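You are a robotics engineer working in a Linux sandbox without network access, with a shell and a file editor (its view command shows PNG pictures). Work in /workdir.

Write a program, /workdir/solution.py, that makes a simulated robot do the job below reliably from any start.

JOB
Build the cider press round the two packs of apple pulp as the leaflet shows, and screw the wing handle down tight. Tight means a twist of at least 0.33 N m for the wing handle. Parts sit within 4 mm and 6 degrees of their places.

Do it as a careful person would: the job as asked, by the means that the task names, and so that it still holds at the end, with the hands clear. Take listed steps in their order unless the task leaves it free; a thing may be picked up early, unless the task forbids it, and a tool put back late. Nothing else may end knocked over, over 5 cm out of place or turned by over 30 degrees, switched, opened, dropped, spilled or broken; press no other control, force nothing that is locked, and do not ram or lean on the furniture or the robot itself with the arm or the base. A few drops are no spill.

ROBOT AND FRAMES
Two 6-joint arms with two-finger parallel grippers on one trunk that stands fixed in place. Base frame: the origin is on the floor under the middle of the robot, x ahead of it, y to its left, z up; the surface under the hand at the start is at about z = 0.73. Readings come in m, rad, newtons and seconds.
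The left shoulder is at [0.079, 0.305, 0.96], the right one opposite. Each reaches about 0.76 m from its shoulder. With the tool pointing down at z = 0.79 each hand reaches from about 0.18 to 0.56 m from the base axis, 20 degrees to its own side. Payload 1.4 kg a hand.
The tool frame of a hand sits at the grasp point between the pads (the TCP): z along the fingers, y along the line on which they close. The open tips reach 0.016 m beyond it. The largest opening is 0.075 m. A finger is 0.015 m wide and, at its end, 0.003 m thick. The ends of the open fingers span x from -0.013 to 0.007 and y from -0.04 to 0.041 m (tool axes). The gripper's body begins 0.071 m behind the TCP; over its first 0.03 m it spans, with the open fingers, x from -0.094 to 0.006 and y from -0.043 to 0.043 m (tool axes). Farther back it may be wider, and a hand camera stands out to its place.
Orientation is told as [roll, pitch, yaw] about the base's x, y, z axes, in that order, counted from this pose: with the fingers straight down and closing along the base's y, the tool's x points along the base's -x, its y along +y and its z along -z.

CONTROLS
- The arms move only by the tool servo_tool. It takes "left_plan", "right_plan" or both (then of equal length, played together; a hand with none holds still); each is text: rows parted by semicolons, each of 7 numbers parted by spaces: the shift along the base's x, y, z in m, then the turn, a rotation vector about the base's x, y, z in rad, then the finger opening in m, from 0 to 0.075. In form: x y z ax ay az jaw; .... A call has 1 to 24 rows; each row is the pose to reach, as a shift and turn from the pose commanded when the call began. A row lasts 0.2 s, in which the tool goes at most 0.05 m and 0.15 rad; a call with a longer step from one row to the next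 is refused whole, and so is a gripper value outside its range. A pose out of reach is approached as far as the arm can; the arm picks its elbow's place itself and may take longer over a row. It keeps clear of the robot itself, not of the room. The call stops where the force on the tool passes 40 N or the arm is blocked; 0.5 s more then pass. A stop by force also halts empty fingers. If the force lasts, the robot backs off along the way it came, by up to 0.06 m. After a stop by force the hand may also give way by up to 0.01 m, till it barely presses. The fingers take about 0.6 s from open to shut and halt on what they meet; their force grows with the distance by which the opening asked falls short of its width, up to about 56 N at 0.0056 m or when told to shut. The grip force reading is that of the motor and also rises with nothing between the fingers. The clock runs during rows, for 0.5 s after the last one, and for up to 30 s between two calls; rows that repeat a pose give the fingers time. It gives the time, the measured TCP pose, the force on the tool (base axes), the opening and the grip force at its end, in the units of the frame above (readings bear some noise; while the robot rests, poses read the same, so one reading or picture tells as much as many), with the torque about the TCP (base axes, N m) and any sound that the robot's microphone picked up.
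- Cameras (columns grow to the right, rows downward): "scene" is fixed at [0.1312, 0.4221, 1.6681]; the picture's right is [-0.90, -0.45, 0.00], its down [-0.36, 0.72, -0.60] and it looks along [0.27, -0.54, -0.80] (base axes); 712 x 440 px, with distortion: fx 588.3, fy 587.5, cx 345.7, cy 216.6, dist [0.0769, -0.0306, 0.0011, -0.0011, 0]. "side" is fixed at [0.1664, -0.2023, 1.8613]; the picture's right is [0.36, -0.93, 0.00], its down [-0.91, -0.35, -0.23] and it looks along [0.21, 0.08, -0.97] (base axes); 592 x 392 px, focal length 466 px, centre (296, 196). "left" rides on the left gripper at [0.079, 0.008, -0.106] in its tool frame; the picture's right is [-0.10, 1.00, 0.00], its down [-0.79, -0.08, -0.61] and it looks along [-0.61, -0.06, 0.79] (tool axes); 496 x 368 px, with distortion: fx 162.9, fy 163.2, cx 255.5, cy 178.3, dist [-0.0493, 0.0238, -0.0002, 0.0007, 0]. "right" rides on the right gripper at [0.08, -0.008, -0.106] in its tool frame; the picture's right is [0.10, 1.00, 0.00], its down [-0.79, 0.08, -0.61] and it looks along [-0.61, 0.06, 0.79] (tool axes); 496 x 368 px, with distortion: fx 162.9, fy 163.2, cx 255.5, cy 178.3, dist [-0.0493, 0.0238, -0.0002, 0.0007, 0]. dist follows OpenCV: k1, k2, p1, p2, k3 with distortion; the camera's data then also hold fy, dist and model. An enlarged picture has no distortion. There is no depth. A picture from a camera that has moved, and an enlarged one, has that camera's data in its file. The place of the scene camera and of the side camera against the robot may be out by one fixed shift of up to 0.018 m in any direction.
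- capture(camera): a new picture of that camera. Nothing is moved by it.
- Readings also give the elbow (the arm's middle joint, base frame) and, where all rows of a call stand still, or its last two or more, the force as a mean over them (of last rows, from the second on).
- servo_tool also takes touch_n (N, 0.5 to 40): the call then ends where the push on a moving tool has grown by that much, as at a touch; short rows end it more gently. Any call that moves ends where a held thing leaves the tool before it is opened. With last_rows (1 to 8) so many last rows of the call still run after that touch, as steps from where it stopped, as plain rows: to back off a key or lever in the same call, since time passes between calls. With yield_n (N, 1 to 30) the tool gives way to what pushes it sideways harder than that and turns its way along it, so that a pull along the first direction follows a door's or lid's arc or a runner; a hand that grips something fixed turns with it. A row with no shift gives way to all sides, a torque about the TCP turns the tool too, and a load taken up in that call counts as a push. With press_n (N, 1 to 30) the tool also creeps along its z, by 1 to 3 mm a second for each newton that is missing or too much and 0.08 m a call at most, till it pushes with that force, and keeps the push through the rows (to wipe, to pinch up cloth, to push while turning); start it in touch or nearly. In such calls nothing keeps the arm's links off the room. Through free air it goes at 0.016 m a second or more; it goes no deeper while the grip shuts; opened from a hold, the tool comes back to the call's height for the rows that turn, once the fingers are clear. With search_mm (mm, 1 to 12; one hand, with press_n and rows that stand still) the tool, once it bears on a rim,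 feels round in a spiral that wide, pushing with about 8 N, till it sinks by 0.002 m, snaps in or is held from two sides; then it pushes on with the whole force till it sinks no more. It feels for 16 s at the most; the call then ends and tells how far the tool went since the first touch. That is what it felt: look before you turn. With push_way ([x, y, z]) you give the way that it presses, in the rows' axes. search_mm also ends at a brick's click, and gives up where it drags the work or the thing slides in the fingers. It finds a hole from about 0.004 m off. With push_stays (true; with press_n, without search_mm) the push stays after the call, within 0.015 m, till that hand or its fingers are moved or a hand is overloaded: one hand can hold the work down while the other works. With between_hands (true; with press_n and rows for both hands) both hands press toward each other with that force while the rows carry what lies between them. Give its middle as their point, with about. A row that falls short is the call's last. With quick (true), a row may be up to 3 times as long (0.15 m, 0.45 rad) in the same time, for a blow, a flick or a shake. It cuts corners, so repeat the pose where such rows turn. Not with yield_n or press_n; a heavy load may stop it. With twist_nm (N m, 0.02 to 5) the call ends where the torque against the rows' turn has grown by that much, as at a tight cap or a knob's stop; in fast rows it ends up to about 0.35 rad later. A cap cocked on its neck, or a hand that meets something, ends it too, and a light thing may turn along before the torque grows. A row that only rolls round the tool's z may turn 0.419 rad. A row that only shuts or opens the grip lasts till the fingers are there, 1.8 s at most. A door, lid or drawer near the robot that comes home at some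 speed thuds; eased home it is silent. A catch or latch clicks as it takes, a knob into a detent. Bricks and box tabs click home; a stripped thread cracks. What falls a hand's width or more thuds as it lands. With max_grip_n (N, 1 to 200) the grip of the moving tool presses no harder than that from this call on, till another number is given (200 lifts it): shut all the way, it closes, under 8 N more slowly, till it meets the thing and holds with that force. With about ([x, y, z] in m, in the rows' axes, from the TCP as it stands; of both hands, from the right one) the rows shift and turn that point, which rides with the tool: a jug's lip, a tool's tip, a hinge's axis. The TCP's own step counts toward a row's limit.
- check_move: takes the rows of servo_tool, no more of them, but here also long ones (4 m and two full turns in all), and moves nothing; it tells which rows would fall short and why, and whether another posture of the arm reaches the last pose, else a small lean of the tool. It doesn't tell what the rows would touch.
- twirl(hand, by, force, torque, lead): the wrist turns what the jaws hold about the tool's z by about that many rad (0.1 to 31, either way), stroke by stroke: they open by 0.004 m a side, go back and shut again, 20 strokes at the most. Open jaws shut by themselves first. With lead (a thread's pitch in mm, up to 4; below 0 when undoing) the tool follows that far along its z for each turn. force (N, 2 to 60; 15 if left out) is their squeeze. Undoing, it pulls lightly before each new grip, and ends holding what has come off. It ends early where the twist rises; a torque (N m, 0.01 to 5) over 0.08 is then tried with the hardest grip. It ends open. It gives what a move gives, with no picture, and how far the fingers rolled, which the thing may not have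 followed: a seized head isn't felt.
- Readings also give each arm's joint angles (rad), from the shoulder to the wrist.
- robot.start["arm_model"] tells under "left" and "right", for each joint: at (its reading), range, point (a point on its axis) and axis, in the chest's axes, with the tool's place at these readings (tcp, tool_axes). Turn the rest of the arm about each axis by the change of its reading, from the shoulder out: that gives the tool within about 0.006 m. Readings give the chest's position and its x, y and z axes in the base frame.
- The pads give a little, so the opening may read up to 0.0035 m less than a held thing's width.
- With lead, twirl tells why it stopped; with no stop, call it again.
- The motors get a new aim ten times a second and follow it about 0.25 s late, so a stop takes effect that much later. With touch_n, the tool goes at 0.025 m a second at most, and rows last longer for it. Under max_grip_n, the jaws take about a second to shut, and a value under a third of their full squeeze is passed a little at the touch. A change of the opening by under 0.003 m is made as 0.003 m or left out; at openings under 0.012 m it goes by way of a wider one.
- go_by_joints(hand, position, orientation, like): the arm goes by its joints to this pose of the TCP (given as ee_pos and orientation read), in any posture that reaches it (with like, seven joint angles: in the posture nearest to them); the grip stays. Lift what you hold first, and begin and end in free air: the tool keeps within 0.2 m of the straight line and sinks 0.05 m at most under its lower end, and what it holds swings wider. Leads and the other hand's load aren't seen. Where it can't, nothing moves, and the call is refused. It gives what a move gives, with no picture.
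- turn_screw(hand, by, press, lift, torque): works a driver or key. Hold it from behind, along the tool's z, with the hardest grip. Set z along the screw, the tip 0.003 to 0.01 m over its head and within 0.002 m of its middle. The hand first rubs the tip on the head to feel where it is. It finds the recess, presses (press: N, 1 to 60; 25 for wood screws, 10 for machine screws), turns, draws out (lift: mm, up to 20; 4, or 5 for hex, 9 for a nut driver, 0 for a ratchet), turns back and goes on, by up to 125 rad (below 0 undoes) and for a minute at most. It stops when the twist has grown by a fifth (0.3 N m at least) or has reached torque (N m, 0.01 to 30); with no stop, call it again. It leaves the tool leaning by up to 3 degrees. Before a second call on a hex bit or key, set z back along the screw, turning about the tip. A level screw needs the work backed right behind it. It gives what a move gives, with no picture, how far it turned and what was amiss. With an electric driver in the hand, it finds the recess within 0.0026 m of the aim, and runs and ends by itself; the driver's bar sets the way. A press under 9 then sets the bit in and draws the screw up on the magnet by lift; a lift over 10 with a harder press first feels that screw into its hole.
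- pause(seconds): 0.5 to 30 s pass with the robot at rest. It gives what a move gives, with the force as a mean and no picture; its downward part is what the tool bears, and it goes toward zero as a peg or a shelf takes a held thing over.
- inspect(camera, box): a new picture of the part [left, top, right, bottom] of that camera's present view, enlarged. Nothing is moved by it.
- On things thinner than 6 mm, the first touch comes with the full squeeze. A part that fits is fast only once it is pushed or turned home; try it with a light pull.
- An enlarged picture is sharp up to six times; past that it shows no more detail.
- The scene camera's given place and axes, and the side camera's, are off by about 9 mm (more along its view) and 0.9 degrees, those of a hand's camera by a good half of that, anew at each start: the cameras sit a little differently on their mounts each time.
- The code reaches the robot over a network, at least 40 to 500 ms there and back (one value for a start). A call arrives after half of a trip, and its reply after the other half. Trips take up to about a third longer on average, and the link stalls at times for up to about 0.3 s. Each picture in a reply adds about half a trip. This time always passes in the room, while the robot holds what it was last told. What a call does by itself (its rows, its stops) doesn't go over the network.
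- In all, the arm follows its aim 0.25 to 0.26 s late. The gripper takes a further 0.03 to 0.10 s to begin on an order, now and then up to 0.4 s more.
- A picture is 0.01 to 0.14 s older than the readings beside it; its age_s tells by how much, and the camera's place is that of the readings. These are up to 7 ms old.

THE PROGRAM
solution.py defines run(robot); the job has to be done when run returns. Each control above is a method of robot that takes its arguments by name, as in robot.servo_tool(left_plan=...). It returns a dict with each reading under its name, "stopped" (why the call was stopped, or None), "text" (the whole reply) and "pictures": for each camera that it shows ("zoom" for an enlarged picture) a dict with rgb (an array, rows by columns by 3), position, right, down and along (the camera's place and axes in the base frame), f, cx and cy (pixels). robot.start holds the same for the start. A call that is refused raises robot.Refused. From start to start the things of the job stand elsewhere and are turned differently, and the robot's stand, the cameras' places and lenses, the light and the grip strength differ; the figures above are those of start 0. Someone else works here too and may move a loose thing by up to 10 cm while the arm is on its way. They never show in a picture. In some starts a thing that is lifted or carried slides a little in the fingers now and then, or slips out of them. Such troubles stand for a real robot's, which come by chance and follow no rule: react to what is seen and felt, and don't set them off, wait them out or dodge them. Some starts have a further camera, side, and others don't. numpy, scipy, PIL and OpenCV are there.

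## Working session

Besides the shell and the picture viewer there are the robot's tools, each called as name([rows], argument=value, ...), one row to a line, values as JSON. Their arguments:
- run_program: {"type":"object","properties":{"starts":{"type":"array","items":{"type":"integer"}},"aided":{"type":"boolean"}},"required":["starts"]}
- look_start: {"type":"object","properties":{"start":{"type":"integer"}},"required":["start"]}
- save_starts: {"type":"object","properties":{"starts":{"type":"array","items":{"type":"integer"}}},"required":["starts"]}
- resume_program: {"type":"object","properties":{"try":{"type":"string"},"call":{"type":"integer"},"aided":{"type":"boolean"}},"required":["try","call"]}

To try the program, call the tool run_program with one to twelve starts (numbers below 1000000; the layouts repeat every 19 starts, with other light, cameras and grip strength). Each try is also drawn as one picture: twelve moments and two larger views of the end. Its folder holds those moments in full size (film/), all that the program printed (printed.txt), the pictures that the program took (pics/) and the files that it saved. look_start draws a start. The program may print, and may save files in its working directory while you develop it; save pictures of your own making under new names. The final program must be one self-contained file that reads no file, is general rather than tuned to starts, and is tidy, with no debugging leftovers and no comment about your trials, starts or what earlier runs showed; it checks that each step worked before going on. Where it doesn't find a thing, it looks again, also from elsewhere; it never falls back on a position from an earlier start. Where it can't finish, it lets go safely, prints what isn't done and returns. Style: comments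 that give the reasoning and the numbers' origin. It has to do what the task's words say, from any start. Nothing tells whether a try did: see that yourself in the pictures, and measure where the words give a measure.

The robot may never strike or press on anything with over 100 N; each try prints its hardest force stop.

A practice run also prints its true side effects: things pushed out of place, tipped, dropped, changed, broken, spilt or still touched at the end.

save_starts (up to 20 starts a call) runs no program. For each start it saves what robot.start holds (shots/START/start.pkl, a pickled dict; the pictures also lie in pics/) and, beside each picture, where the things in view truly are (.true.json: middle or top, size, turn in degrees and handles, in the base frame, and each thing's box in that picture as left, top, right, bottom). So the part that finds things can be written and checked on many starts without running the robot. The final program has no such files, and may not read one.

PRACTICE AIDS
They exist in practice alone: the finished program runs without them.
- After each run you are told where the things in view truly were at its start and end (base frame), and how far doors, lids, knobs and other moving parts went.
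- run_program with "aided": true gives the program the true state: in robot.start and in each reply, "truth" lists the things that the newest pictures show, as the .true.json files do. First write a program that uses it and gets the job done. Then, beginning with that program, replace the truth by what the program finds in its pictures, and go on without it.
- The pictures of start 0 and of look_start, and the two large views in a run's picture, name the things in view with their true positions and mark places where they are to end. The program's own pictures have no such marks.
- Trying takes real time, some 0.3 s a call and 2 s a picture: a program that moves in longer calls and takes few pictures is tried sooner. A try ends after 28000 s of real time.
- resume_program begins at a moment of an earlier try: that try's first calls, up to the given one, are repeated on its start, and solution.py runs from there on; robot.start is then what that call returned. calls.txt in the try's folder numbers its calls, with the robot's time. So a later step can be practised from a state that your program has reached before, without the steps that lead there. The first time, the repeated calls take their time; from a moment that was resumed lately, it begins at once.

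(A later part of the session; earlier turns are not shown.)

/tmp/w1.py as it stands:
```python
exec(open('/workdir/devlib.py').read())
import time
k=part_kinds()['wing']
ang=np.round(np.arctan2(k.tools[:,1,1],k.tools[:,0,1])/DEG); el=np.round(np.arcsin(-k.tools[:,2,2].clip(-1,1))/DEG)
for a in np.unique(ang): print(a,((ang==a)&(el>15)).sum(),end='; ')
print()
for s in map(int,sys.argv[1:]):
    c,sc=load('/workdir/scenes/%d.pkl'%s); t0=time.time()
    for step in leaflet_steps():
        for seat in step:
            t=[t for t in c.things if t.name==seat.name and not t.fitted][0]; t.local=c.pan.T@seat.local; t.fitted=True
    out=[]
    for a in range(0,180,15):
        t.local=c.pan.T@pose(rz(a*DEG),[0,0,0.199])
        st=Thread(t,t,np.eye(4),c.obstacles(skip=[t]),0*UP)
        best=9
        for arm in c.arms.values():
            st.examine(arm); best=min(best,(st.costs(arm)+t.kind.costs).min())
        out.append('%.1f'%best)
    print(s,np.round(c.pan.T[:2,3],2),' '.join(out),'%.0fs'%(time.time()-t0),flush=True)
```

```bash
cd /workdir && cat src/n_wing.py && cat exp/dev.py exp/wbase.py exp/w1.py exp/w3.py devlib.py; cat lg
```

```text
# ----------------------------------------------------------- the wing handle
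class Handle:
    """Screws the wing handle down, once its thread has taken.

    No arm can stand upright over the spindle to spin it. So the shut fingers push a wing round
    like a crank till it bears on the collar, and then push it near its end with a known force.
    """

    TIP = np.array([-0.005, 0, 0.001])    # the place on the shut fingers that bears on a wing's upper edge
    RADII = np.array([0.036, 0.030])    # of its round, along the fingers' width and across; between hub and wing tip
    DRAG, LIMIT = 2.7, 6.0    # N on a wing: what the free thread takes, and what shows that the handle bears
    # 15 N at 0.04 m make 0.6 N m. With 3 N lost in the joints and the touch 4 mm farther in it is still 0.43, for 0.33 asked.
    LEVER, FORCE = 0.04, 15

    def __init__(self, worker, wing):
        self.worker, self.cell, self.wing = worker, worker.cell, wing
        self.under = [t for t in self.cell.things if t.name in ("block", "collar")]

    def gap(self):
        return self.wing.T[2, 3] - max(apply(t.T, t.shape.corners)[:, 2].max() for t in self.under)

    def locate(self):
        """Measure the handle's height and turn, which the fingers may not have left as they felt it."""
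        cell, wing = self.cell, self.wing
        pts = patch(wing.T[:3, 3] - 0.04 * UP, 0.05, 0.05, 0.075)
        for _ in range(3):
            with cell.all_views(pts, [cell.pan, *self.under]) as shots:
                local = pose(rz(yaw_of(wing.local)), wing.local[2, 3] * UP)
                wing.reset(cell.pan, local, spread6([0.5, 0.5, 1.5], [0.7, 0.7, 10]))
                cell.choose_turn(wing, shots, range(0, 180, 30))
                fits = cell.reconcile(wing, shots)
            if support(fits) > 0.4:
                return
            arm = cell.arms["left" if wing.T[1, 3] > 0 else "right"]
            vantage(cell, arm, pts, self.worker.scout.before[arm])
        raise Trouble("the wing handle is not to be seen on the spindle")

    def round_of(self, way, tilt, angles, z):
        """Tool poses with TIP at `angles` round the spindle; the fingers lean by `tilt` toward the azimuth `way`."""
        R, angles = rz(way) @ ry(-tilt) @ TOOL_DOWN, np.asarray(angles)
        radii = np.hypot(self.RADII[0] * np.cos(angles - way), self.RADII[1] * np.sin(angles - way))
        tips = np.c_[radii * np.cos(angles), radii * np.sin(angles), np.broadcast_to(z, len(angles))]
        return shifted(pose(R, [*self.cell.pan.T[:2, 3], 0] - R @ self.TIP), tips)

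    def choose_round(self, z):
        """The arm, azimuth and lean for cranking. The fingers are a wedge that stands evenly at a lean of 16 degrees."""
        cell, choices = self.cell, []
        for arm, aside, tilt in itertools.product(cell.arms.values(), (0, -20, 20), range(16, 50, 4)):
            out = self.wing.T[:3, 3] - arm.foot[:3, 3]
            way = math.atan2(out[1], out[0]) + aside * DEG
            tools = self.round_of(way, tilt * DEG, np.arange(8) * math.pi / 4, z)
            q, reserve = arm.solve(np.vstack([tools, shifted(tools, 0.03 * UP)]))
            if reserve.min() > 0.1 and arm.room(q, 0, cell.obstacles(skip=[self.wing]), 0.005).min() > 0.002:
                choices.append((tilt + 0.1 * abs(aside) + 150 * max(0, 0.35 - reserve.min()), arm, way, tilt * DEG, q))
        if not choices:
            raise Trouble("no arm reaches round the spindle")
        return min(choices, key=lambda choice: choice[0])[1:]

    def crank(self, most):
        """Push a wing round by up to `most` rad; returns whether it has come to a stop."""
        cell, wing, axis = self.cell, self.wing, self.cell.pan.T[:3, 3]
        level, left = wing.T[2, 3] + WING_H - 0.004, self.gap() / PITCH * 2 * math.pi
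        arm, way, tilt, postures = self.choose_round(level)
        self.worker.make_room(arm, postures, apply(wing.T, wing.shape.corners))
        self.worker.set_fingers(arm, 0)
        # The fingers go in 55 degrees behind a wing, and touch it at about 22.
        start = angle = yaw_of(wing.T) + 112 * DEG
        entry, touch = self.round_of(way, tilt, [start + 33 * DEG, start], level)
        travel(cell, arm, shifted(entry, 0.03 * UP))
        arm.settle(entry, 0.002)
        arm.line(touch, 0.008)
        arm.trim, force = np.zeros(6), self.DRAG
        while start - angle < most and force < self.LIMIT:
            # Short steps where the collar may be near, as a stopped wing builds up 1 N for each 10 degrees.
            near_end = start - angle > left - 3
            angles = angle - np.arange(1, 3 if near_end else 7) * 12.5 * DEG
            tools = self.round_of(way, tilt, angles, level - PITCH * (start - angles) / (2 * math.pi))
            # The push is put into the aims, and some of it downward, or the fingers would ride up and over.
            pushes = [force * (rz(a) @ [0, -1, -0.4]) for a in angles]
            arm.move([arm.aim_for(T, push, self.TIP) for T, push in zip(tools, pushes)], 0.012)
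            tip, wanted = apply(arm.T, self.TIP) - axis, apply(tools[-1], self.TIP) - axis
            lag = wrap(math.atan2(tip[1], tip[0]) - angles[-1])
            # The arm gives 5 to 10 mm a newton; half of that is made up at a time, so that it doesn't hunt.
            angle, force = angles[-1] + lag, max(1.0, force + 60 * lag * norm(wanted[:2]))
            if tip[2] > wanted[2] + 0.008 or abs(norm(tip[:2]) - norm(wanted[:2])) > 0.012:
                force = 0.0
                break
        arm.line(self.round_of(way, tilt, [angle + 15 * DEG], apply(arm.T, self.TIP)[2])[0], 0.008)
        arm.line(shifted(arm.T, 0.04 * UP))
        wing.local = screwed(wing.local, np.zeros(3), [start - angle])[0]
        return force >= self.LIMIT

    def choose_push(self):
        """The arm and the tool's pose for pushing a wing, the place on the fingers that bears on it, and that wing's frame.

        The frame has x along the wing, so that the push goes along -y. The narrower the touch, the surer is
        its lever, and the nearer to the fingertips, the less it tends to ride up.
        """
        cell, choices = self.cell, []
        pts = np.vstack([finger.edges[finger.edges[:, 2] > -0.01, :3] for finger in FINGERS.values()])
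        for arm, half, tilt, roll in itertools.product(cell.arms.values(), (90, 270), range(8, 60, 8), range(-90, 91, 15)):
            frame = pose(rz(yaw_of(self.wing.T) + half * DEG), self.wing.T[:3, 3])
            out = frame[:3, 3] - arm.foot[:3, 3]
            R = rz(math.atan2(out[1], out[0])) @ ry(-tilt * DEG) @ rz(roll * DEG) @ TOOL_DOWN
            # The fingertips go 13 mm below the top of the wing, which is 11 mm thick and has rounded edges.
            along, ahead, above = ((pts - 0.016 * UP) @ R.T @ frame[:3, :3]).T
            lead = (above < 0.011) & (ahead < ahead[above < 0.011].min() + 0.002)
            point = pts[lead].mean(0)
            tool = pose(R, apply(frame, [self.LEVER, 0.0055, WING_H - 0.013 + above[lead].mean()]) - R @ point)
            q, reserve = arm.solve(shifted(tool, np.array([[0, 0.015, 0.03], [0, 0.015, 0], [0, -0.015, 0]]) @ frame[:3, :3].T))
            if (reserve.min() > 0.1 and arm.room(q, 0, cell.obstacles(skip=[self.wing]), 0.005).min() > 0.002
                    and arm.room(q[:2], 0, [(self.wing.shape, self.wing.T)], 0.005).min() > 0.003):
                cost = 100 * np.ptp(along[lead]) + 50 * abs(above[lead].mean() - 0.003) + 8 * max(0, 0.45 - reserve.min())
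                choices.append((cost, arm, tool, point, frame))
        if not choices:
            raise Trouble("no arm can push the wing handle")
        return min(choices, key=lambda choice: choice[0])[1:]

    def tighten(self):
        """Push a wing ever harder, following it as it yields; returns whether it has stood the full force."""
        cell, wing = self.cell, self.wing
        arm, tool, point, frame = self.choose_push()
        before = shifted(tool, 0.015 * frame[:3, 1])
        self.worker.make_room(arm, arm.solve(shifted(before, [0 * UP, 0.03 * UP]))[0], apply(wing.T, wing.shape.corners))
        self.worker.set_fingers(arm, 0)
        travel(cell, arm, shifted(before, 0.03 * UP))
        arm.settle(before, 0.002)
        arm.line(tool, 0.008)
        arm.trim, steer, tight, angle = np.zeros(6), np.zeros(3), False, 0.0
        touch = apply(inv(frame) @ tool, point)
        for force in range(2, self.FORCE + 4):
            now = frame @ pose(rz(-angle))
            # Pressing down as well keeps the fingers on the wing, and the pan on its feet.
            push = now[:3, :3] @ (force * np.array([0, -1, -0.3]) + steer)
            arm.move([arm.aim_for(shifted(tool, apply(now, touch) - apply(frame, touch)), push, point)], 0.012)
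            astray, behind, above = apply(inv(now) @ arm.T, point) - touch
            # A seated handle yields a degree for each newton; 8 mm is twelve.
            if max(abs(astray), -behind, above) > 0.008:
                break
            angle -= behind / self.LEVER
            steer -= 120 * np.array([astray, 0, above])
            if tight := force >= self.FORCE and arm.force @ now[:3, 1] > self.FORCE - 4:
                break
        arm.move([arm.aim_for(arm.T)], 0.012)
        arm.line(shifted(arm.T, 0.008 * now[:3, 1]), 0.008)
        arm.line(shifted(arm.T, 0.04 * UP))
        wing.local = screwed(wing.local, np.zeros(3), [angle])[0]
        return tight

    def screw_down(self):
        stopped = tight = False
        for _ in range(14):
            self.locate()
            if stopped and self.gap() < 0.0015:
                if tight:
                    return
                stopped = tight = self.tighten()
            else:
                stopped, tight = self.crank(min(self.gap() / PITCH + 0.6, 2.2) * 2 * math.pi), False
        raise Trouble("the wing handle won't come tight")
import pickle, os, time, sys, traceback, io
np.set_printoptions(precision=4,suppress=True,linewidth=200)
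_LOG=open('log.txt','w')
def log(*a):
    print('%3d'%REC.n,*a,file=_LOG,flush=True)
def mm(v): return np.round(np.asarray(v)*1000,1)
def dg(v): return np.round(np.asarray(v)/DEG,2)
class Rec:
    def __init__(s,robot):
        s.r=robot; s.start=robot.start; s.Refused=robot.Refused; s.n=0; s.f=open('rec.pkl','wb'); s.dump('start',{},robot.start); s.last=robot.start; s.truth=robot.start.get('truth')
    def dump(s,name,k,r):
        r=dict(r); r['pictures']={c:{**p,'rgb':cv2.imencode('.png',p['rgb'])[1]} for c,p in r.get('pictures',{}).items()}
        pickle.dump((name,k,r),s.f); s.f.flush()
    def __getattr__(s,name):
        def f(**k):
            r=getattr(s.r,name)(**k); s.n+=1; s.dump(name,k,r); s.truth=r.get('truth',s.truth)
            extra=[l for l in r['text'].split('\n') if l and not l.startswith(('left_','right_','time_s','chest','picture','left joints allow','right joints allow'))]
            if name not in('capture','inspect','check_move'):
                s.last=r
                if r['stopped'] or extra: log('   >>',name,r['stopped'],extra)
            return r
        return f
# ---- checkpoints: the whole object graph, with code objects and shapes by name
exec(open('/workdir/exp/ckpt.py').read())
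# ---- overlays
_OV={}
def _flush():
    os.makedirs('ov',exist_ok=True)
    for n,im in list(_OV.items()):
        cv2.imwrite('ov/%04d.jpg'%n,im,[1,85])
    _OV.clear()
_shoot=Cell.shoot
def shoot(self,camera,pts=None):
    _flush(); s=_shoot(self,camera,pts)
    if s: s.n=REC.n; _canvas(s)
    return s
def _canvas(s):
    if s.n not in _OV:
        im=cv2.imread('ov/%04d.jpg'%s.n) if os.path.exists('ov/%04d.jpg'%s.n) else None
        if im is None:
            im=cv2.resize(s.view.rgb[:,:,::-1],None,fx=744/s.view.width,fy=744/s.view.width,interpolation=cv2.INTER_CUBIC); cv2.putText(im,'%d %s'%(s.n,s.name),(3,18),0,0.6,(0,255,255),2)
        _OV[s.n]=im
    return _OV[s.n]
Cell.shoot=shoot
_fit=Fit.__init__
def _fit_init(self,view,outline,X0,*a):
    _fit(self,view,outline,X0,*a); self.X0=X0; self.px=outline.place(self.pose)[0]
Fit.__init__=_fit_init
_track=Cell.track
def track(self,shot,thing,*a,**k):
    fit=_track(self,shot,thing,*a,**k)
    if fit:
        t=twist_of(inv(fit.X0)@fit.pose); log('  see',shot.n,shot.name,thing.name,'q%.2f n%.0f s%.0f'%(fit.quality,fit.stretches,fit.surprise),mm(t[:3]),dg(t[3:]),'' if fit.good else 'BAD')
        im=_canvas(shot)
        for p in (fit.px+.5)*744/shot.view.width-.5: cv2.circle(im,(int(p[0]*16),int(p[1]*16)),10,(0,255,0) if fit.good else (255,0,255),-1,cv2.LINE_AA,4)
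    return fit
Cell.track=track
NAMES={'oak stave':'stave','pack of apple pulp':'pack','half round plate':'plate','basket hoop':'hoop','bridge block':'block','thrust collar':'collar'}
def true_things(s):
    import json,glob
    d={}
    for f in glob.glob(f'/workdir/shots/{s%19}/pics/*.true.json'):
        for t in json.load(open(f))['things']: d[(t['name'],tuple(t['centre']))]=t
    return list(d.values())
def run(robot):
    global REC
    REC=Rec(robot); s=int(os.getcwd().split('start')[-1].split('_')[0])
    try: main(REC,s)
    except Exception:
        log(traceback.format_exc()); print(traceback.format_exc()[-600:])
    _flush()
def desc(c):
    T=c.T@c.grip; return '%s e%d o%d d%d c%.1f'%(np.round(T[:2,3],2),math.asin(min(1,-T[2,2]))/DEG,(c.opening-c.width)*1000,c.drop*1000,c.cost)
def state(call,tag):
    th=call.station.thing; arm=call.arm; R=call.T[:3,:3]; foot=th.shape.middle*[1,1,0]
    log(tag,'off',mm((apply(th.T,foot)-apply(call.T,foot))@R),dg(gap(call.T,th.T)[1]@R),'F',arm.force,'aim-read',mm(gap(arm.reading,arm.aim)[0]),'gap',mm(arm.opening),'t',REC.last['time_s'])
def wrap_method(cls,name,before=None,after=None):
    f=getattr(cls,name)
    def g(self,*a,**k):
        if before: before(self,*a,**k)
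        r=f(self,*a,**k)
        if after: after(r,self,*a,**k)
        return r
    setattr(cls,name,g)
_plan=plan
def plan(cell,things,seat):
    t=time.process_time(); a,b=_plan(cell,things,seat)
    log('PLAN',seat.name,int(yaw_of(seat.local)/DEG),'%s w%d z%d: %s > %s %s'%(a.arm.hand,a.width*1000,1000*apply(a.grip,[0,0,.006])[2],desc(a),desc(b),'SEAT' if b.station.seat else 'REST'),'%.0fs'%(time.process_time()-t)); return a,b
def _taken(r,w,call):
    arm=call.arm; log('taken gap',mm(arm.opening),'width',mm(call.width),'F',arm.force,'aim-read',mm(gap(arm.reading,arm.aim)[0]),'grip',REC.last[arm.hand+'_grasp_force'])
wrap_method(Worker,'take',after=_taken)
def _inhand(r,w,call,*a):
    d,t=gap(np.eye(4),call.arm.held.local@call.grip); log('in hand',mm(d),dg(t),'' if r is call else 'REVISED '+desc(r)); state(r,'  ')
wrap_method(Worker,'in_hand',after=_inhand)
wrap_method(Worker,'lower',before=lambda w,call,h,st: state(call,'lower from'),after=lambda r,w,call,h,st: state(call,'lower to %.0f %s'%(h*1000,r)+(' steer %s'%mm(st[:2]) if st.any() else '')))
def _seated(r,w,th,seat):
    P=w.cell.pan.T@seat.local; P=min([P@T for T in th.kind.turns],key=lambda T:norm(gap(T,th.T)[1]))
    if norm(P[:3,3]-th.T[:3,3])<0.05: log('SEATED' if r else 'NOT SEATED',th.name,mm((th.middle-apply(P,th.shape.middle))@P[:3,:3]),dg(gap(P,th.T)[1]@P[:3,:3]),'t',REC.last['time_s'])
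    else: log('NOT SEATED, rests at',np.round(th.middle,3),'up',np.round(th.T[2,:3],2))
wrap_method(Worker,'seated',after=_seated)
_ex=Scout.examine
def examine(self,*a):
    t=Cell.track; Cell.track=_track
    try: return _ex(self,*a)
    finally: Cell.track=t
Scout.examine=examine
def resume():
    import glob
    run,n=open('/workdir/resume.txt').read().split(); REC.n=int(n)
    return load(glob.glob('/workdir/runs/%s*/ck%s.pkl'%(run,n))[0])
def begin(robot):
    if robot.start['time_s']>0: return resume()
    c=Cell(robot); sc=Scout(c); sc.set_out(); return Worker(c,sc),leaflet_steps()
def checkpoint(w,steps): save('ck%d.pkl'%REC.n,(w,steps),w.cell); log('CHECKPOINT')

wrap_method(Worker,'recover',before=lambda w,arm,thing: log('TROUBLE',str(sys.exc_info()[1])[:90],'held',bool(arm.held),'gap',mm(arm.opening),'at',np.round(thing.middle,3),'t',REC.last['time_s']))
_where=Worker.whereabouts
def whereabouts(self,thing):
    was=thing.middle; r=_where(self,thing)
    if r is not thing or norm(r.middle-was)>0.006: log('TROUBLE over:','same' if r is thing else 'found anew','moved',mm(r.middle-was),'up',np.round(r.T[2,:3],2))
    return r
Worker.whereabouts=whereabouts
_br=best_righting
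def best_righting(cell,pack):
    way,arm,R=r=_br(cell,pack); log('PLAN righting',arm.hand,'skew',dg(way.skew),'run',mm(way.run),way.square,np.round(R[:,2],2)); return r
_WATCH=[]
def _moved(r,arm,*a):
    if _WATCH:
        tip=apply(arm.T,Handle.TIP)-_WATCH[0].wing.T[:3,3]; a=math.atan2(tip[1],tip[0])
        log('wing push at %.0f r %.1f z %.1f'%(a/DEG,1000*norm(tip[:2]),1000*tip[2]),'F',np.round(arm.force@rz(a),1))
wrap_method(Arm,'move',after=_moved)
for _n in ('crank','tighten'): wrap_method(Handle,_n,before=lambda h,*a:_WATCH.append(h),after=lambda r,h,*a:_WATCH.clear())
wrap_method(Handle,'choose_push',after=lambda r,h: log('WING push',r[0].hand,np.round(r[1][:3,2],2),np.round(r[1][:3,0],2),'point',mm(r[2]),'dir',np.round(-r[3][:2,1],2)))
def _located(r,h):
    L=inv(h.cell.pan.T)@h.wing.T; log('WING at',mm(L[:3,3]),'yaw %.0f tilt %.1f gap %.1f'%(yaw_of(h.wing.T)/DEG,tilt_of(L)/DEG,1000*h.gap()),'pan',mm(h.cell.pan.T[:2,3]),dg(yaw_of(h.cell.pan.T)))
wrap_method(Handle,'locate',after=_located)
wrap_method(Handle,'choose_round',after=lambda r,h,z: log('WING round',r[0].hand,dg(r[1:3])))
wrap_method(Handle,'crank',after=lambda r,h,*a: log('WING cranked, stopped',r,'expect yaw %.0f'%(yaw_of(h.wing.T)/DEG)))
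wrap_method(Handle,'tighten',after=lambda r,h: log('WING tight',r))
wrap_method(Worker,'start_thread',after=lambda r,w,call: log('WING started',mm((inv(w.cell.pan.T)@call.arm.held.T)[:3,3]),'stroke',dg(gap(call.arm.held.T,call.T)[1][2])))
def main(robot,s):
    w,steps=begin(robot)
    try:
        while steps:
            if steps[0][0].name=='stave' and len(steps[0])==8: steps[0]=stave_order(w.cell,steps[0])
            checkpoint(w,steps)
            w.fill(steps[0][0])
            steps[0].pop(0)
            if not steps[0]: steps.pop(0)
        checkpoint(w,steps)
        h=Handle(w,[t for t in w.cell.things if t.name=='wing'][0])
        _t=h.tighten
        def tighten(): checkpoint(w,steps); return _t()
        h.tighten=tighten
        h.screw_down(); print('done',REC.n)
    except Trouble as e:
        log('TROUBLE, giving up',traceback.format_exc()[-700:]); print('gave up:',e,REC.n); checkpoint(w,steps)
    stand_clear(w)
# drop test: the fingers are opened on the way, to practise the recovery
_DROP={}
_run=Arm.run
def run_(arm,aims):
    if not (arm.held and _DROP): return _run(arm,aims)
    if _DROP['skip']>0: _DROP['skip']-=1; return _run(arm,aims)
    r=min(_DROP['row'],len(aims)-2); _DROP.clear()
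    rows=[np.r_[np.concatenate(gap(arm.aim,T)),arm.jaw if k<r else min(0.075,arm.opening+0.008)] for k,T in enumerate(aims[:r+2])]
    reply=arm.robot.servo_tool(**{arm.hand+'_plan':'; '.join(' '.join('%.5f'%v for v in row) for row in rows)})
    arm.read(reply); arm.aim=aims[r+1]
    if reply['stopped']: arm.anchor()
    arm.jaw=0.0; _run(arm,[arm.aim]*2)
    log('TROUBLE DROPPED',arm.held.name,'row',r,'from',np.round(arm.held.middle,3),'up',np.round(arm.held.T[2,:3],2),'gap',mm(arm.opening))
    save('ck%d.pkl'%REC.n,(WW,STEPS,arm,arm.held),WW.cell)
    return 'dropped'
Arm.run=run_
def snap(w):
    c=w.cell
    for n in ('scene','side'):
        if n in c.cameras: c.belief.retire(c.shoot(c.cameras[n]))
def main(robot,s):
    global WW,STEPS
    rng=np.random.default_rng(s)
    w,steps,*held=begin(robot); WW,STEPS=w,steps; out=[]
    if held:
        arm,thing=held
        try:
            w.recover(arm,thing); thing=w.whereabouts(thing)
            others=[t for t in w.cell.things if t.name==thing.name and t is not thing and not t.fitted]
            for t in others: t.fitted=True
            w.fill(steps[0][0]); print('recovered',REC.n)
        except Trouble as e: log('TROUBLE UNRECOVERED',e); print('UNRECOVERED',e,REC.n)
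        return
    while steps:
        if steps[0][0].name=='stave' and len(steps[0])==8: steps[0]=stave_order(w.cell,steps[0])
        seat=steps[0][0]; n=REC.n
        test=rng.random()<CHANCE.get(seat.name,0.8)
        if test:
            lift=rng.random()<0.4
            _DROP.update(skip=0 if lift else 1,row=int(rng.integers(5,9) if lift else rng.integers(3,12)))
        try:
            w.fill(seat); out+=[seat.name+' ok']*test
        except Trouble as e:
            log('TROUBLE UNRECOVERED',seat.name,e); out+=[seat.name+' LOST']; _DROP.clear()
            for arm in w.cell.arms.values(): arm.release()
            if seat.name!='stave': break
            for t in [t for t in w.cell.things if t.name=='stave' and not t.fitted and fallen(t)]: t.fitted=True
        steps[0].pop(0)
        if not steps[0]: steps.pop(0)
    print(out)
CHANCE={'stave':0.6,'pack':0.0}
import pickle,glob,json,sys,os
for _f in sorted(glob.glob('/workdir/src/*.py')): exec(compile(open(_f).read(),_f,'exec'))
exec(open('/workdir/exp/ckpt.py').read())
from mont import mont
np.set_printoptions(precision=4,suppress=True,linewidth=170)
def loadpics(run):
    log,pics=pickle.load(open(glob.glob(f'/workdir/runs/{run}*/log.pkl')[0],'rb'))
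    for p in pics: p['rgb']=cv2.imdecode(p['png'],1)
    return log,pics
def samples(v,shape,T,occ=(),idx=None):
    """T: part in camera frame"""
    eye=inv(T)[:3,3]; P,Dn,ids,sharp=shape.outline(eye)
    Pc=apply(T,P); px=v.project(Pc); t=v.project(Pc+1e-4*Dn@T[:3,:3].T)-px; L=np.linalg.norm(t,axis=1)
    n=(t/(L[:,None]+1e-12))[:,::-1]*[-1,1]
    if idx is None:
        Ps=apply(T,sharp); dist=np.linalg.norm(Ps,axis=1)
        ok=v.inside(px)&(Pc[:,2]>0.02)&(L>0.25e-4*v.focal[0]/Pc[:,2])
        for sh,To in [(shape,T)]+list(occ):
            Ti=inv(To); ok&=sh.depth(Ti[:3,3],(Ps/dist[:,None])@Ti[:3,:3].T,0.0006)>dist-0.0012
        idx=np.nonzero(ok)[0]
    return Pc[idx],px[idx],n[idx],idx
def jac(v,Pc,c):
    px=v.project(Pc); J=[]
    for k in range(6):
        e=np.eye(3)[k%3]*1e-6
        J.append((v.project(Pc+(e if k<3 else np.cross(e,Pc-c)))-px)/1e-6)
    return np.stack(J,-1)
def bump(T,d,c): return shifted(turned(T,d[3:],c),d[:3])
def match1(v,px,n,sig):
    off,s=v.edges_near(px,n,int(2.5*sig+2)); w=s*np.exp(-0.5*(off/sig)**2); k=w.argmax(1); r=np.arange(len(px))
    return off[r,k],w[r,k]
def refine(v,shape,T,sigs=(6,4,3,2,1.5,1.2,1.2),occ=(),prior=(0.02,0.2)):
    for sig in sigs:
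        Pc,px,n,_=samples(v,shape,T,occ)
        if len(px)<10: return T,0
        c=Pc.mean(0); J=np.einsum('nij,ni->nj',jac(v,Pc,c),n); r,w=match1(v,px,n,sig)
        T=bump(T,np.linalg.solve(J.T@(J*w[:,None])/sig**2+np.diag(np.repeat(prior,3)**-2.),J.T@(w*r)/sig**2),c)
    return T,w.mean()
def draw(v,items,scale=1.0,label='',occ=(),gamma=1.0):
    im=cv2.resize((255*(v.rgb[:,:,::-1]/255.)**gamma).astype(np.uint8),None,fx=scale,fy=scale,interpolation=cv2.INTER_CUBIC)
    for k,(sh,T) in enumerate(items):
        Pc,px,n,_=samples(v,sh,T,[x for j,x in enumerate(items) if j!=k]+list(occ))
        for p in (px+.5)*scale-.5: cv2.circle(im,(int(round(p[0]*16)),int(round(p[1]*16))),8,(0,255,0),-1,cv2.LINE_AA,4)
    cv2.putText(im,label,(3,15),0,0.6,(0,255,255),2); return im
def rectify(v,T,o,a,b,ext,res=0.0002,grid=0.01,gamma=0.7):
    """T part in camera; plane o+s*a+t*b; ext=(s0,s1,t0,t1); t upward in picture"""
    s=np.arange(ext[0],ext[1],res); t=np.arange(ext[3],ext[2],-res); S,Tt=np.meshgrid(s,t)
    P=np.array(o)+S[...,None]*np.array(a)+Tt[...,None]*np.array(b)
    im=cv2.remap(v.rgb[:,:,::-1].copy(),v.project(apply(T,P)).astype(np.float32),None,cv2.INTER_CUBIC)
    im=(255*(im/255.)**gamma).astype(np.uint8); ov=im.copy()
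    for g in np.arange(np.ceil(ext[0]/grid),ext[1]/grid):
        x=int(round((g*grid-ext[0])/res)); cv2.line(ov,(x,0),(x,9999),(255,255,0),1); cv2.putText(im,'%d'%round(g*grid*1000),(x+1,10),0,0.35,(255,255,255))
    for g in np.arange(np.ceil(ext[2]/grid),ext[3]/grid):
        y=int(round((ext[3]-g*grid)/res)); cv2.line(ov,(0,y),(9999,y),(255,255,0),1); cv2.putText(im,'%d'%round(g*grid*1000),(1,y-1),0,0.35,(255,255,255))
    return cv2.addWeighted(im,0.7,ov,0.3,0)
def truth(s):
    d={}
    for f in glob.glob(f'/workdir/shots/{s}/pics/*.true.json'):
        for t in json.load(open(f))['things']: d[(t['name'],tuple(t['centre']))]=t
    return list(d.values())
def true_pan(s):
    t=[t for t in truth(s) if 'pan' in t['name']][0]; a=(t['yaw']+90)*DEG
    return pose(rz(a),[*t['centre'][:2],0.73])@pose(None,[0.0125,0,0])
def recs(run):
    f=open(glob.glob(f'/workdir/runs/{run}*/rec.pkl')[0],'rb'); out=[]
    while True:
        try: out.append(pickle.load(f))
        except EOFError: return out
def recview(R,n):
    p=dict(next(iter(R[n][2]['pictures'].values()))); p['rgb']=cv2.imdecode(p['rgb'],1); return View(p)
def fitparams(make,P,free,obs,sigs=(3,2,1.5,1.2,1.2),prior=0.003):
    """make(P)->Shape ; obs=[[view,X,occluders]]; poses are refined too. Samples are matched by nearest point when counts differ."""
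    from scipy.spatial import cKDTree
    P=dict(P); P0=dict(P)
    for sig in sigs:
        sh=make(P); shs=[make({**P,k:P[k]+2e-5}) for k in free]; m=len(free)
        A=np.eye(m)/prior**2; b=-np.array([P[k]-P0[k] for k in free])/prior**2; keep=[]
        for o in obs:
            v,X,occ=o; Pc,px,n,idx=samples(v,sh,X,occ)
            if len(px)<10: continue
            c=Pc.mean(0); J=np.einsum('nij,ni->nj',jac(v,Pc,c),n); r,w=match1(v,px,n,sig); w=w/sig**2/5
            eye=inv(X)[:3,3]; K=[]
            for s2 in shs:
                Q=apply(X,s2.outline(eye)[0]); d,j=cKDTree(Q).query(Pc); K.append(np.where(d<2e-4,((v.project(Q[j])-px)*n).sum(1)/2e-5,0))
            K=np.array(K).T; H=J.T@(J*w[:,None])+np.diag(np.repeat([.01,.1],3)**-2.); B=J.T@(K*w[:,None]); g=J.T@(w*r); Hi=np.linalg.inv(H)
            A+=K.T@(K*w[:,None])-B.T@Hi@B; b+=K.T@(w*r)-B.T@Hi@g; keep.append((o,Hi,B,g,c,(w*sig**2*5).mean()))
        d=np.linalg.solve(A,b)
        for k,x in zip(free,d): P[k]+=x
        for o,Hi,B,g,c,_ in keep: o[1]=bump(o[1],Hi@(g-B@d),c)
    sd=np.sqrt(np.diag(np.linalg.inv(A)))
    print(' '.join('%s=%.1f(%.1f)'%(k,P[k]*1000,s*1000) for k,s in zip(free,sd)),'q %.3f'%np.mean([k[-1] for k in keep])); return P
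class Replayer:
    class Refused(Exception): pass
    def __init__(s,run,n): s.R=recs(run); s.n=n; s.start=s.dec(s.R[n][2])
    def dec(s,r):
        r=dict(r); r['pictures']={c:{**p,'rgb':cv2.imdecode(p['rgb'],1)} for c,p in r['pictures'].items()}; return r
    def __getattr__(s,name):
        def f(**k):
            s.n+=1
            assert s.n<len(s.R) and s.R[s.n][0]==name,('diverged',s.n,name)
            return s.dec(s.R[s.n][2])
        return f
def reload_at(run,n):
    global REC
    REC=Replayer(run,n); return load(glob.glob('/workdir/runs/%s*/ck%d.pkl'%(run,n))[0])
def mm(v): return np.round(np.asarray(v)*1000,1)
def dg(v): return np.round(np.asarray(v)/DEG,2)
#!/bin/bash
# lg RUN [pattern]: condensed log
f=$(ls -d /workdir/runs/$1* | head -1)/log.txt
grep -E "${2:-PLAN|SEATED|BAD|REVISED|False|>>|Trouble|Lost|Error|TROUBLE|WING}" $f | cut -c1-${W:-165}
```

```bash
cd /workdir && grep -l "left the\|slip\|thud" runs/0[23]*/log.txt 2>/dev/null | head -40; echo; grep -h -i "thud\|left the\|slip" runs/02[0-9]*/log.txt runs/03[0-8]*/log.txt 2>/dev/null | cut -c1-220 | head -30
```

```text
runs/027_start24/log.txt
runs/027_start25/log.txt
runs/027_start29/log.txt
runs/029_start4/log.txt
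runs/030_start4/log.txt
runs/032_start15/log.txt
runs/039_start1/log.txt
runs/039_start2/log.txt
runs/039_start3/log.txt
runs/039_start5/log.txt

179    >> servo_tool stopped in row 6 (right hand): the held thing left the tool; the commanded pose is now the measured one ['stopped in row 6 (right hand): the held thing left the tool; the commanded pose is now the me
179 TROUBLE the right arm was stopped: stopped in row 6 (right hand): the held thing left the tool; the commanded pose is now the measured one held True gap 0.0 at [0.457 0.231 0.92 ] t 399.3
486    >> servo_tool stopped in row 9 (left hand): the held thing left the tool; the commanded pose is now the measured one ['stopped in row 9 (left hand): the held thing left the tool; the commanded pose is now the meas
486 TROUBLE the left arm was stopped: stopped in row 9 (left hand): the held thing left the tool; the commanded pose is now the measured one held True gap 0.0 at [ 0.574 -0.088  0.791] t 744.9
 72    >> servo_tool stopped in row 8 (right hand): the held thing left the tool; the commanded pose is now the measured one ['stopped in row 8 (right hand): the held thing left the tool; the commanded pose is now the me
 72 TROUBLE the right arm was stopped: stopped in row 8 (right hand): the held thing left the tool; the commanded pose is now the measured one held True gap 0.0 at [ 0.496 -0.081  0.856] t 158.9
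 73    >> servo_tool stopped in row 5 (left hand): the held thing left the tool; the commanded pose is now the measured one ['stopped in row 5 (left hand): the held thing left the tool; the commanded pose is now the meas
 73 pinch the left arm was stopped: stopped in row 5 (left hand): the held thing left the tool; the commanded pose is now the measured one
 91    >> servo_tool stopped in row 5 (left hand): the held thing left the tool; the commanded pose is now the measured one ['stopped in row 5 (left hand): the held thing left the tool; the commanded pose is now the meas
 91 pinch the left arm was stopped: stopped in row 5 (left hand): the held thing left the tool; the commanded pose is now the measured one
 65    >> servo_tool stopped in row 6 (left hand): the held thing left the tool; the commanded pose is now the measured one ['stopped in row 6 (left hand): the held thing left the tool; the commanded pose is now the meas
 65 pinch the left arm was stopped: stopped in row 6 (left hand): the held thing left the 
 95    >> servo_tool stopped in row 6 (left hand): the held thing left the tool; the commanded pose is now the measured one ['stopped in row 6 (left hand): the held thing left the tool; the commanded pose is now the meas
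 95 TROUBLE the left arm was stopped: stopped in row 6 (left hand): the held thing left the tool; the  held True gap 0.0 at [0.286 0.538 0.815] t 174.4
195    >> servo_tool stopped in row 7 (left hand): the held thing left the tool; the commanded pose is now the measured one ['stopped in row 7 (left hand): the held thing left the tool; the commanded pose is now the meas
195 TROUBLE the left arm was stopped: stopped in row 7 (left hand): the held thing left the tool; the  held True gap 0.0 at [0.351 0.477 0.831] t 362.0
```

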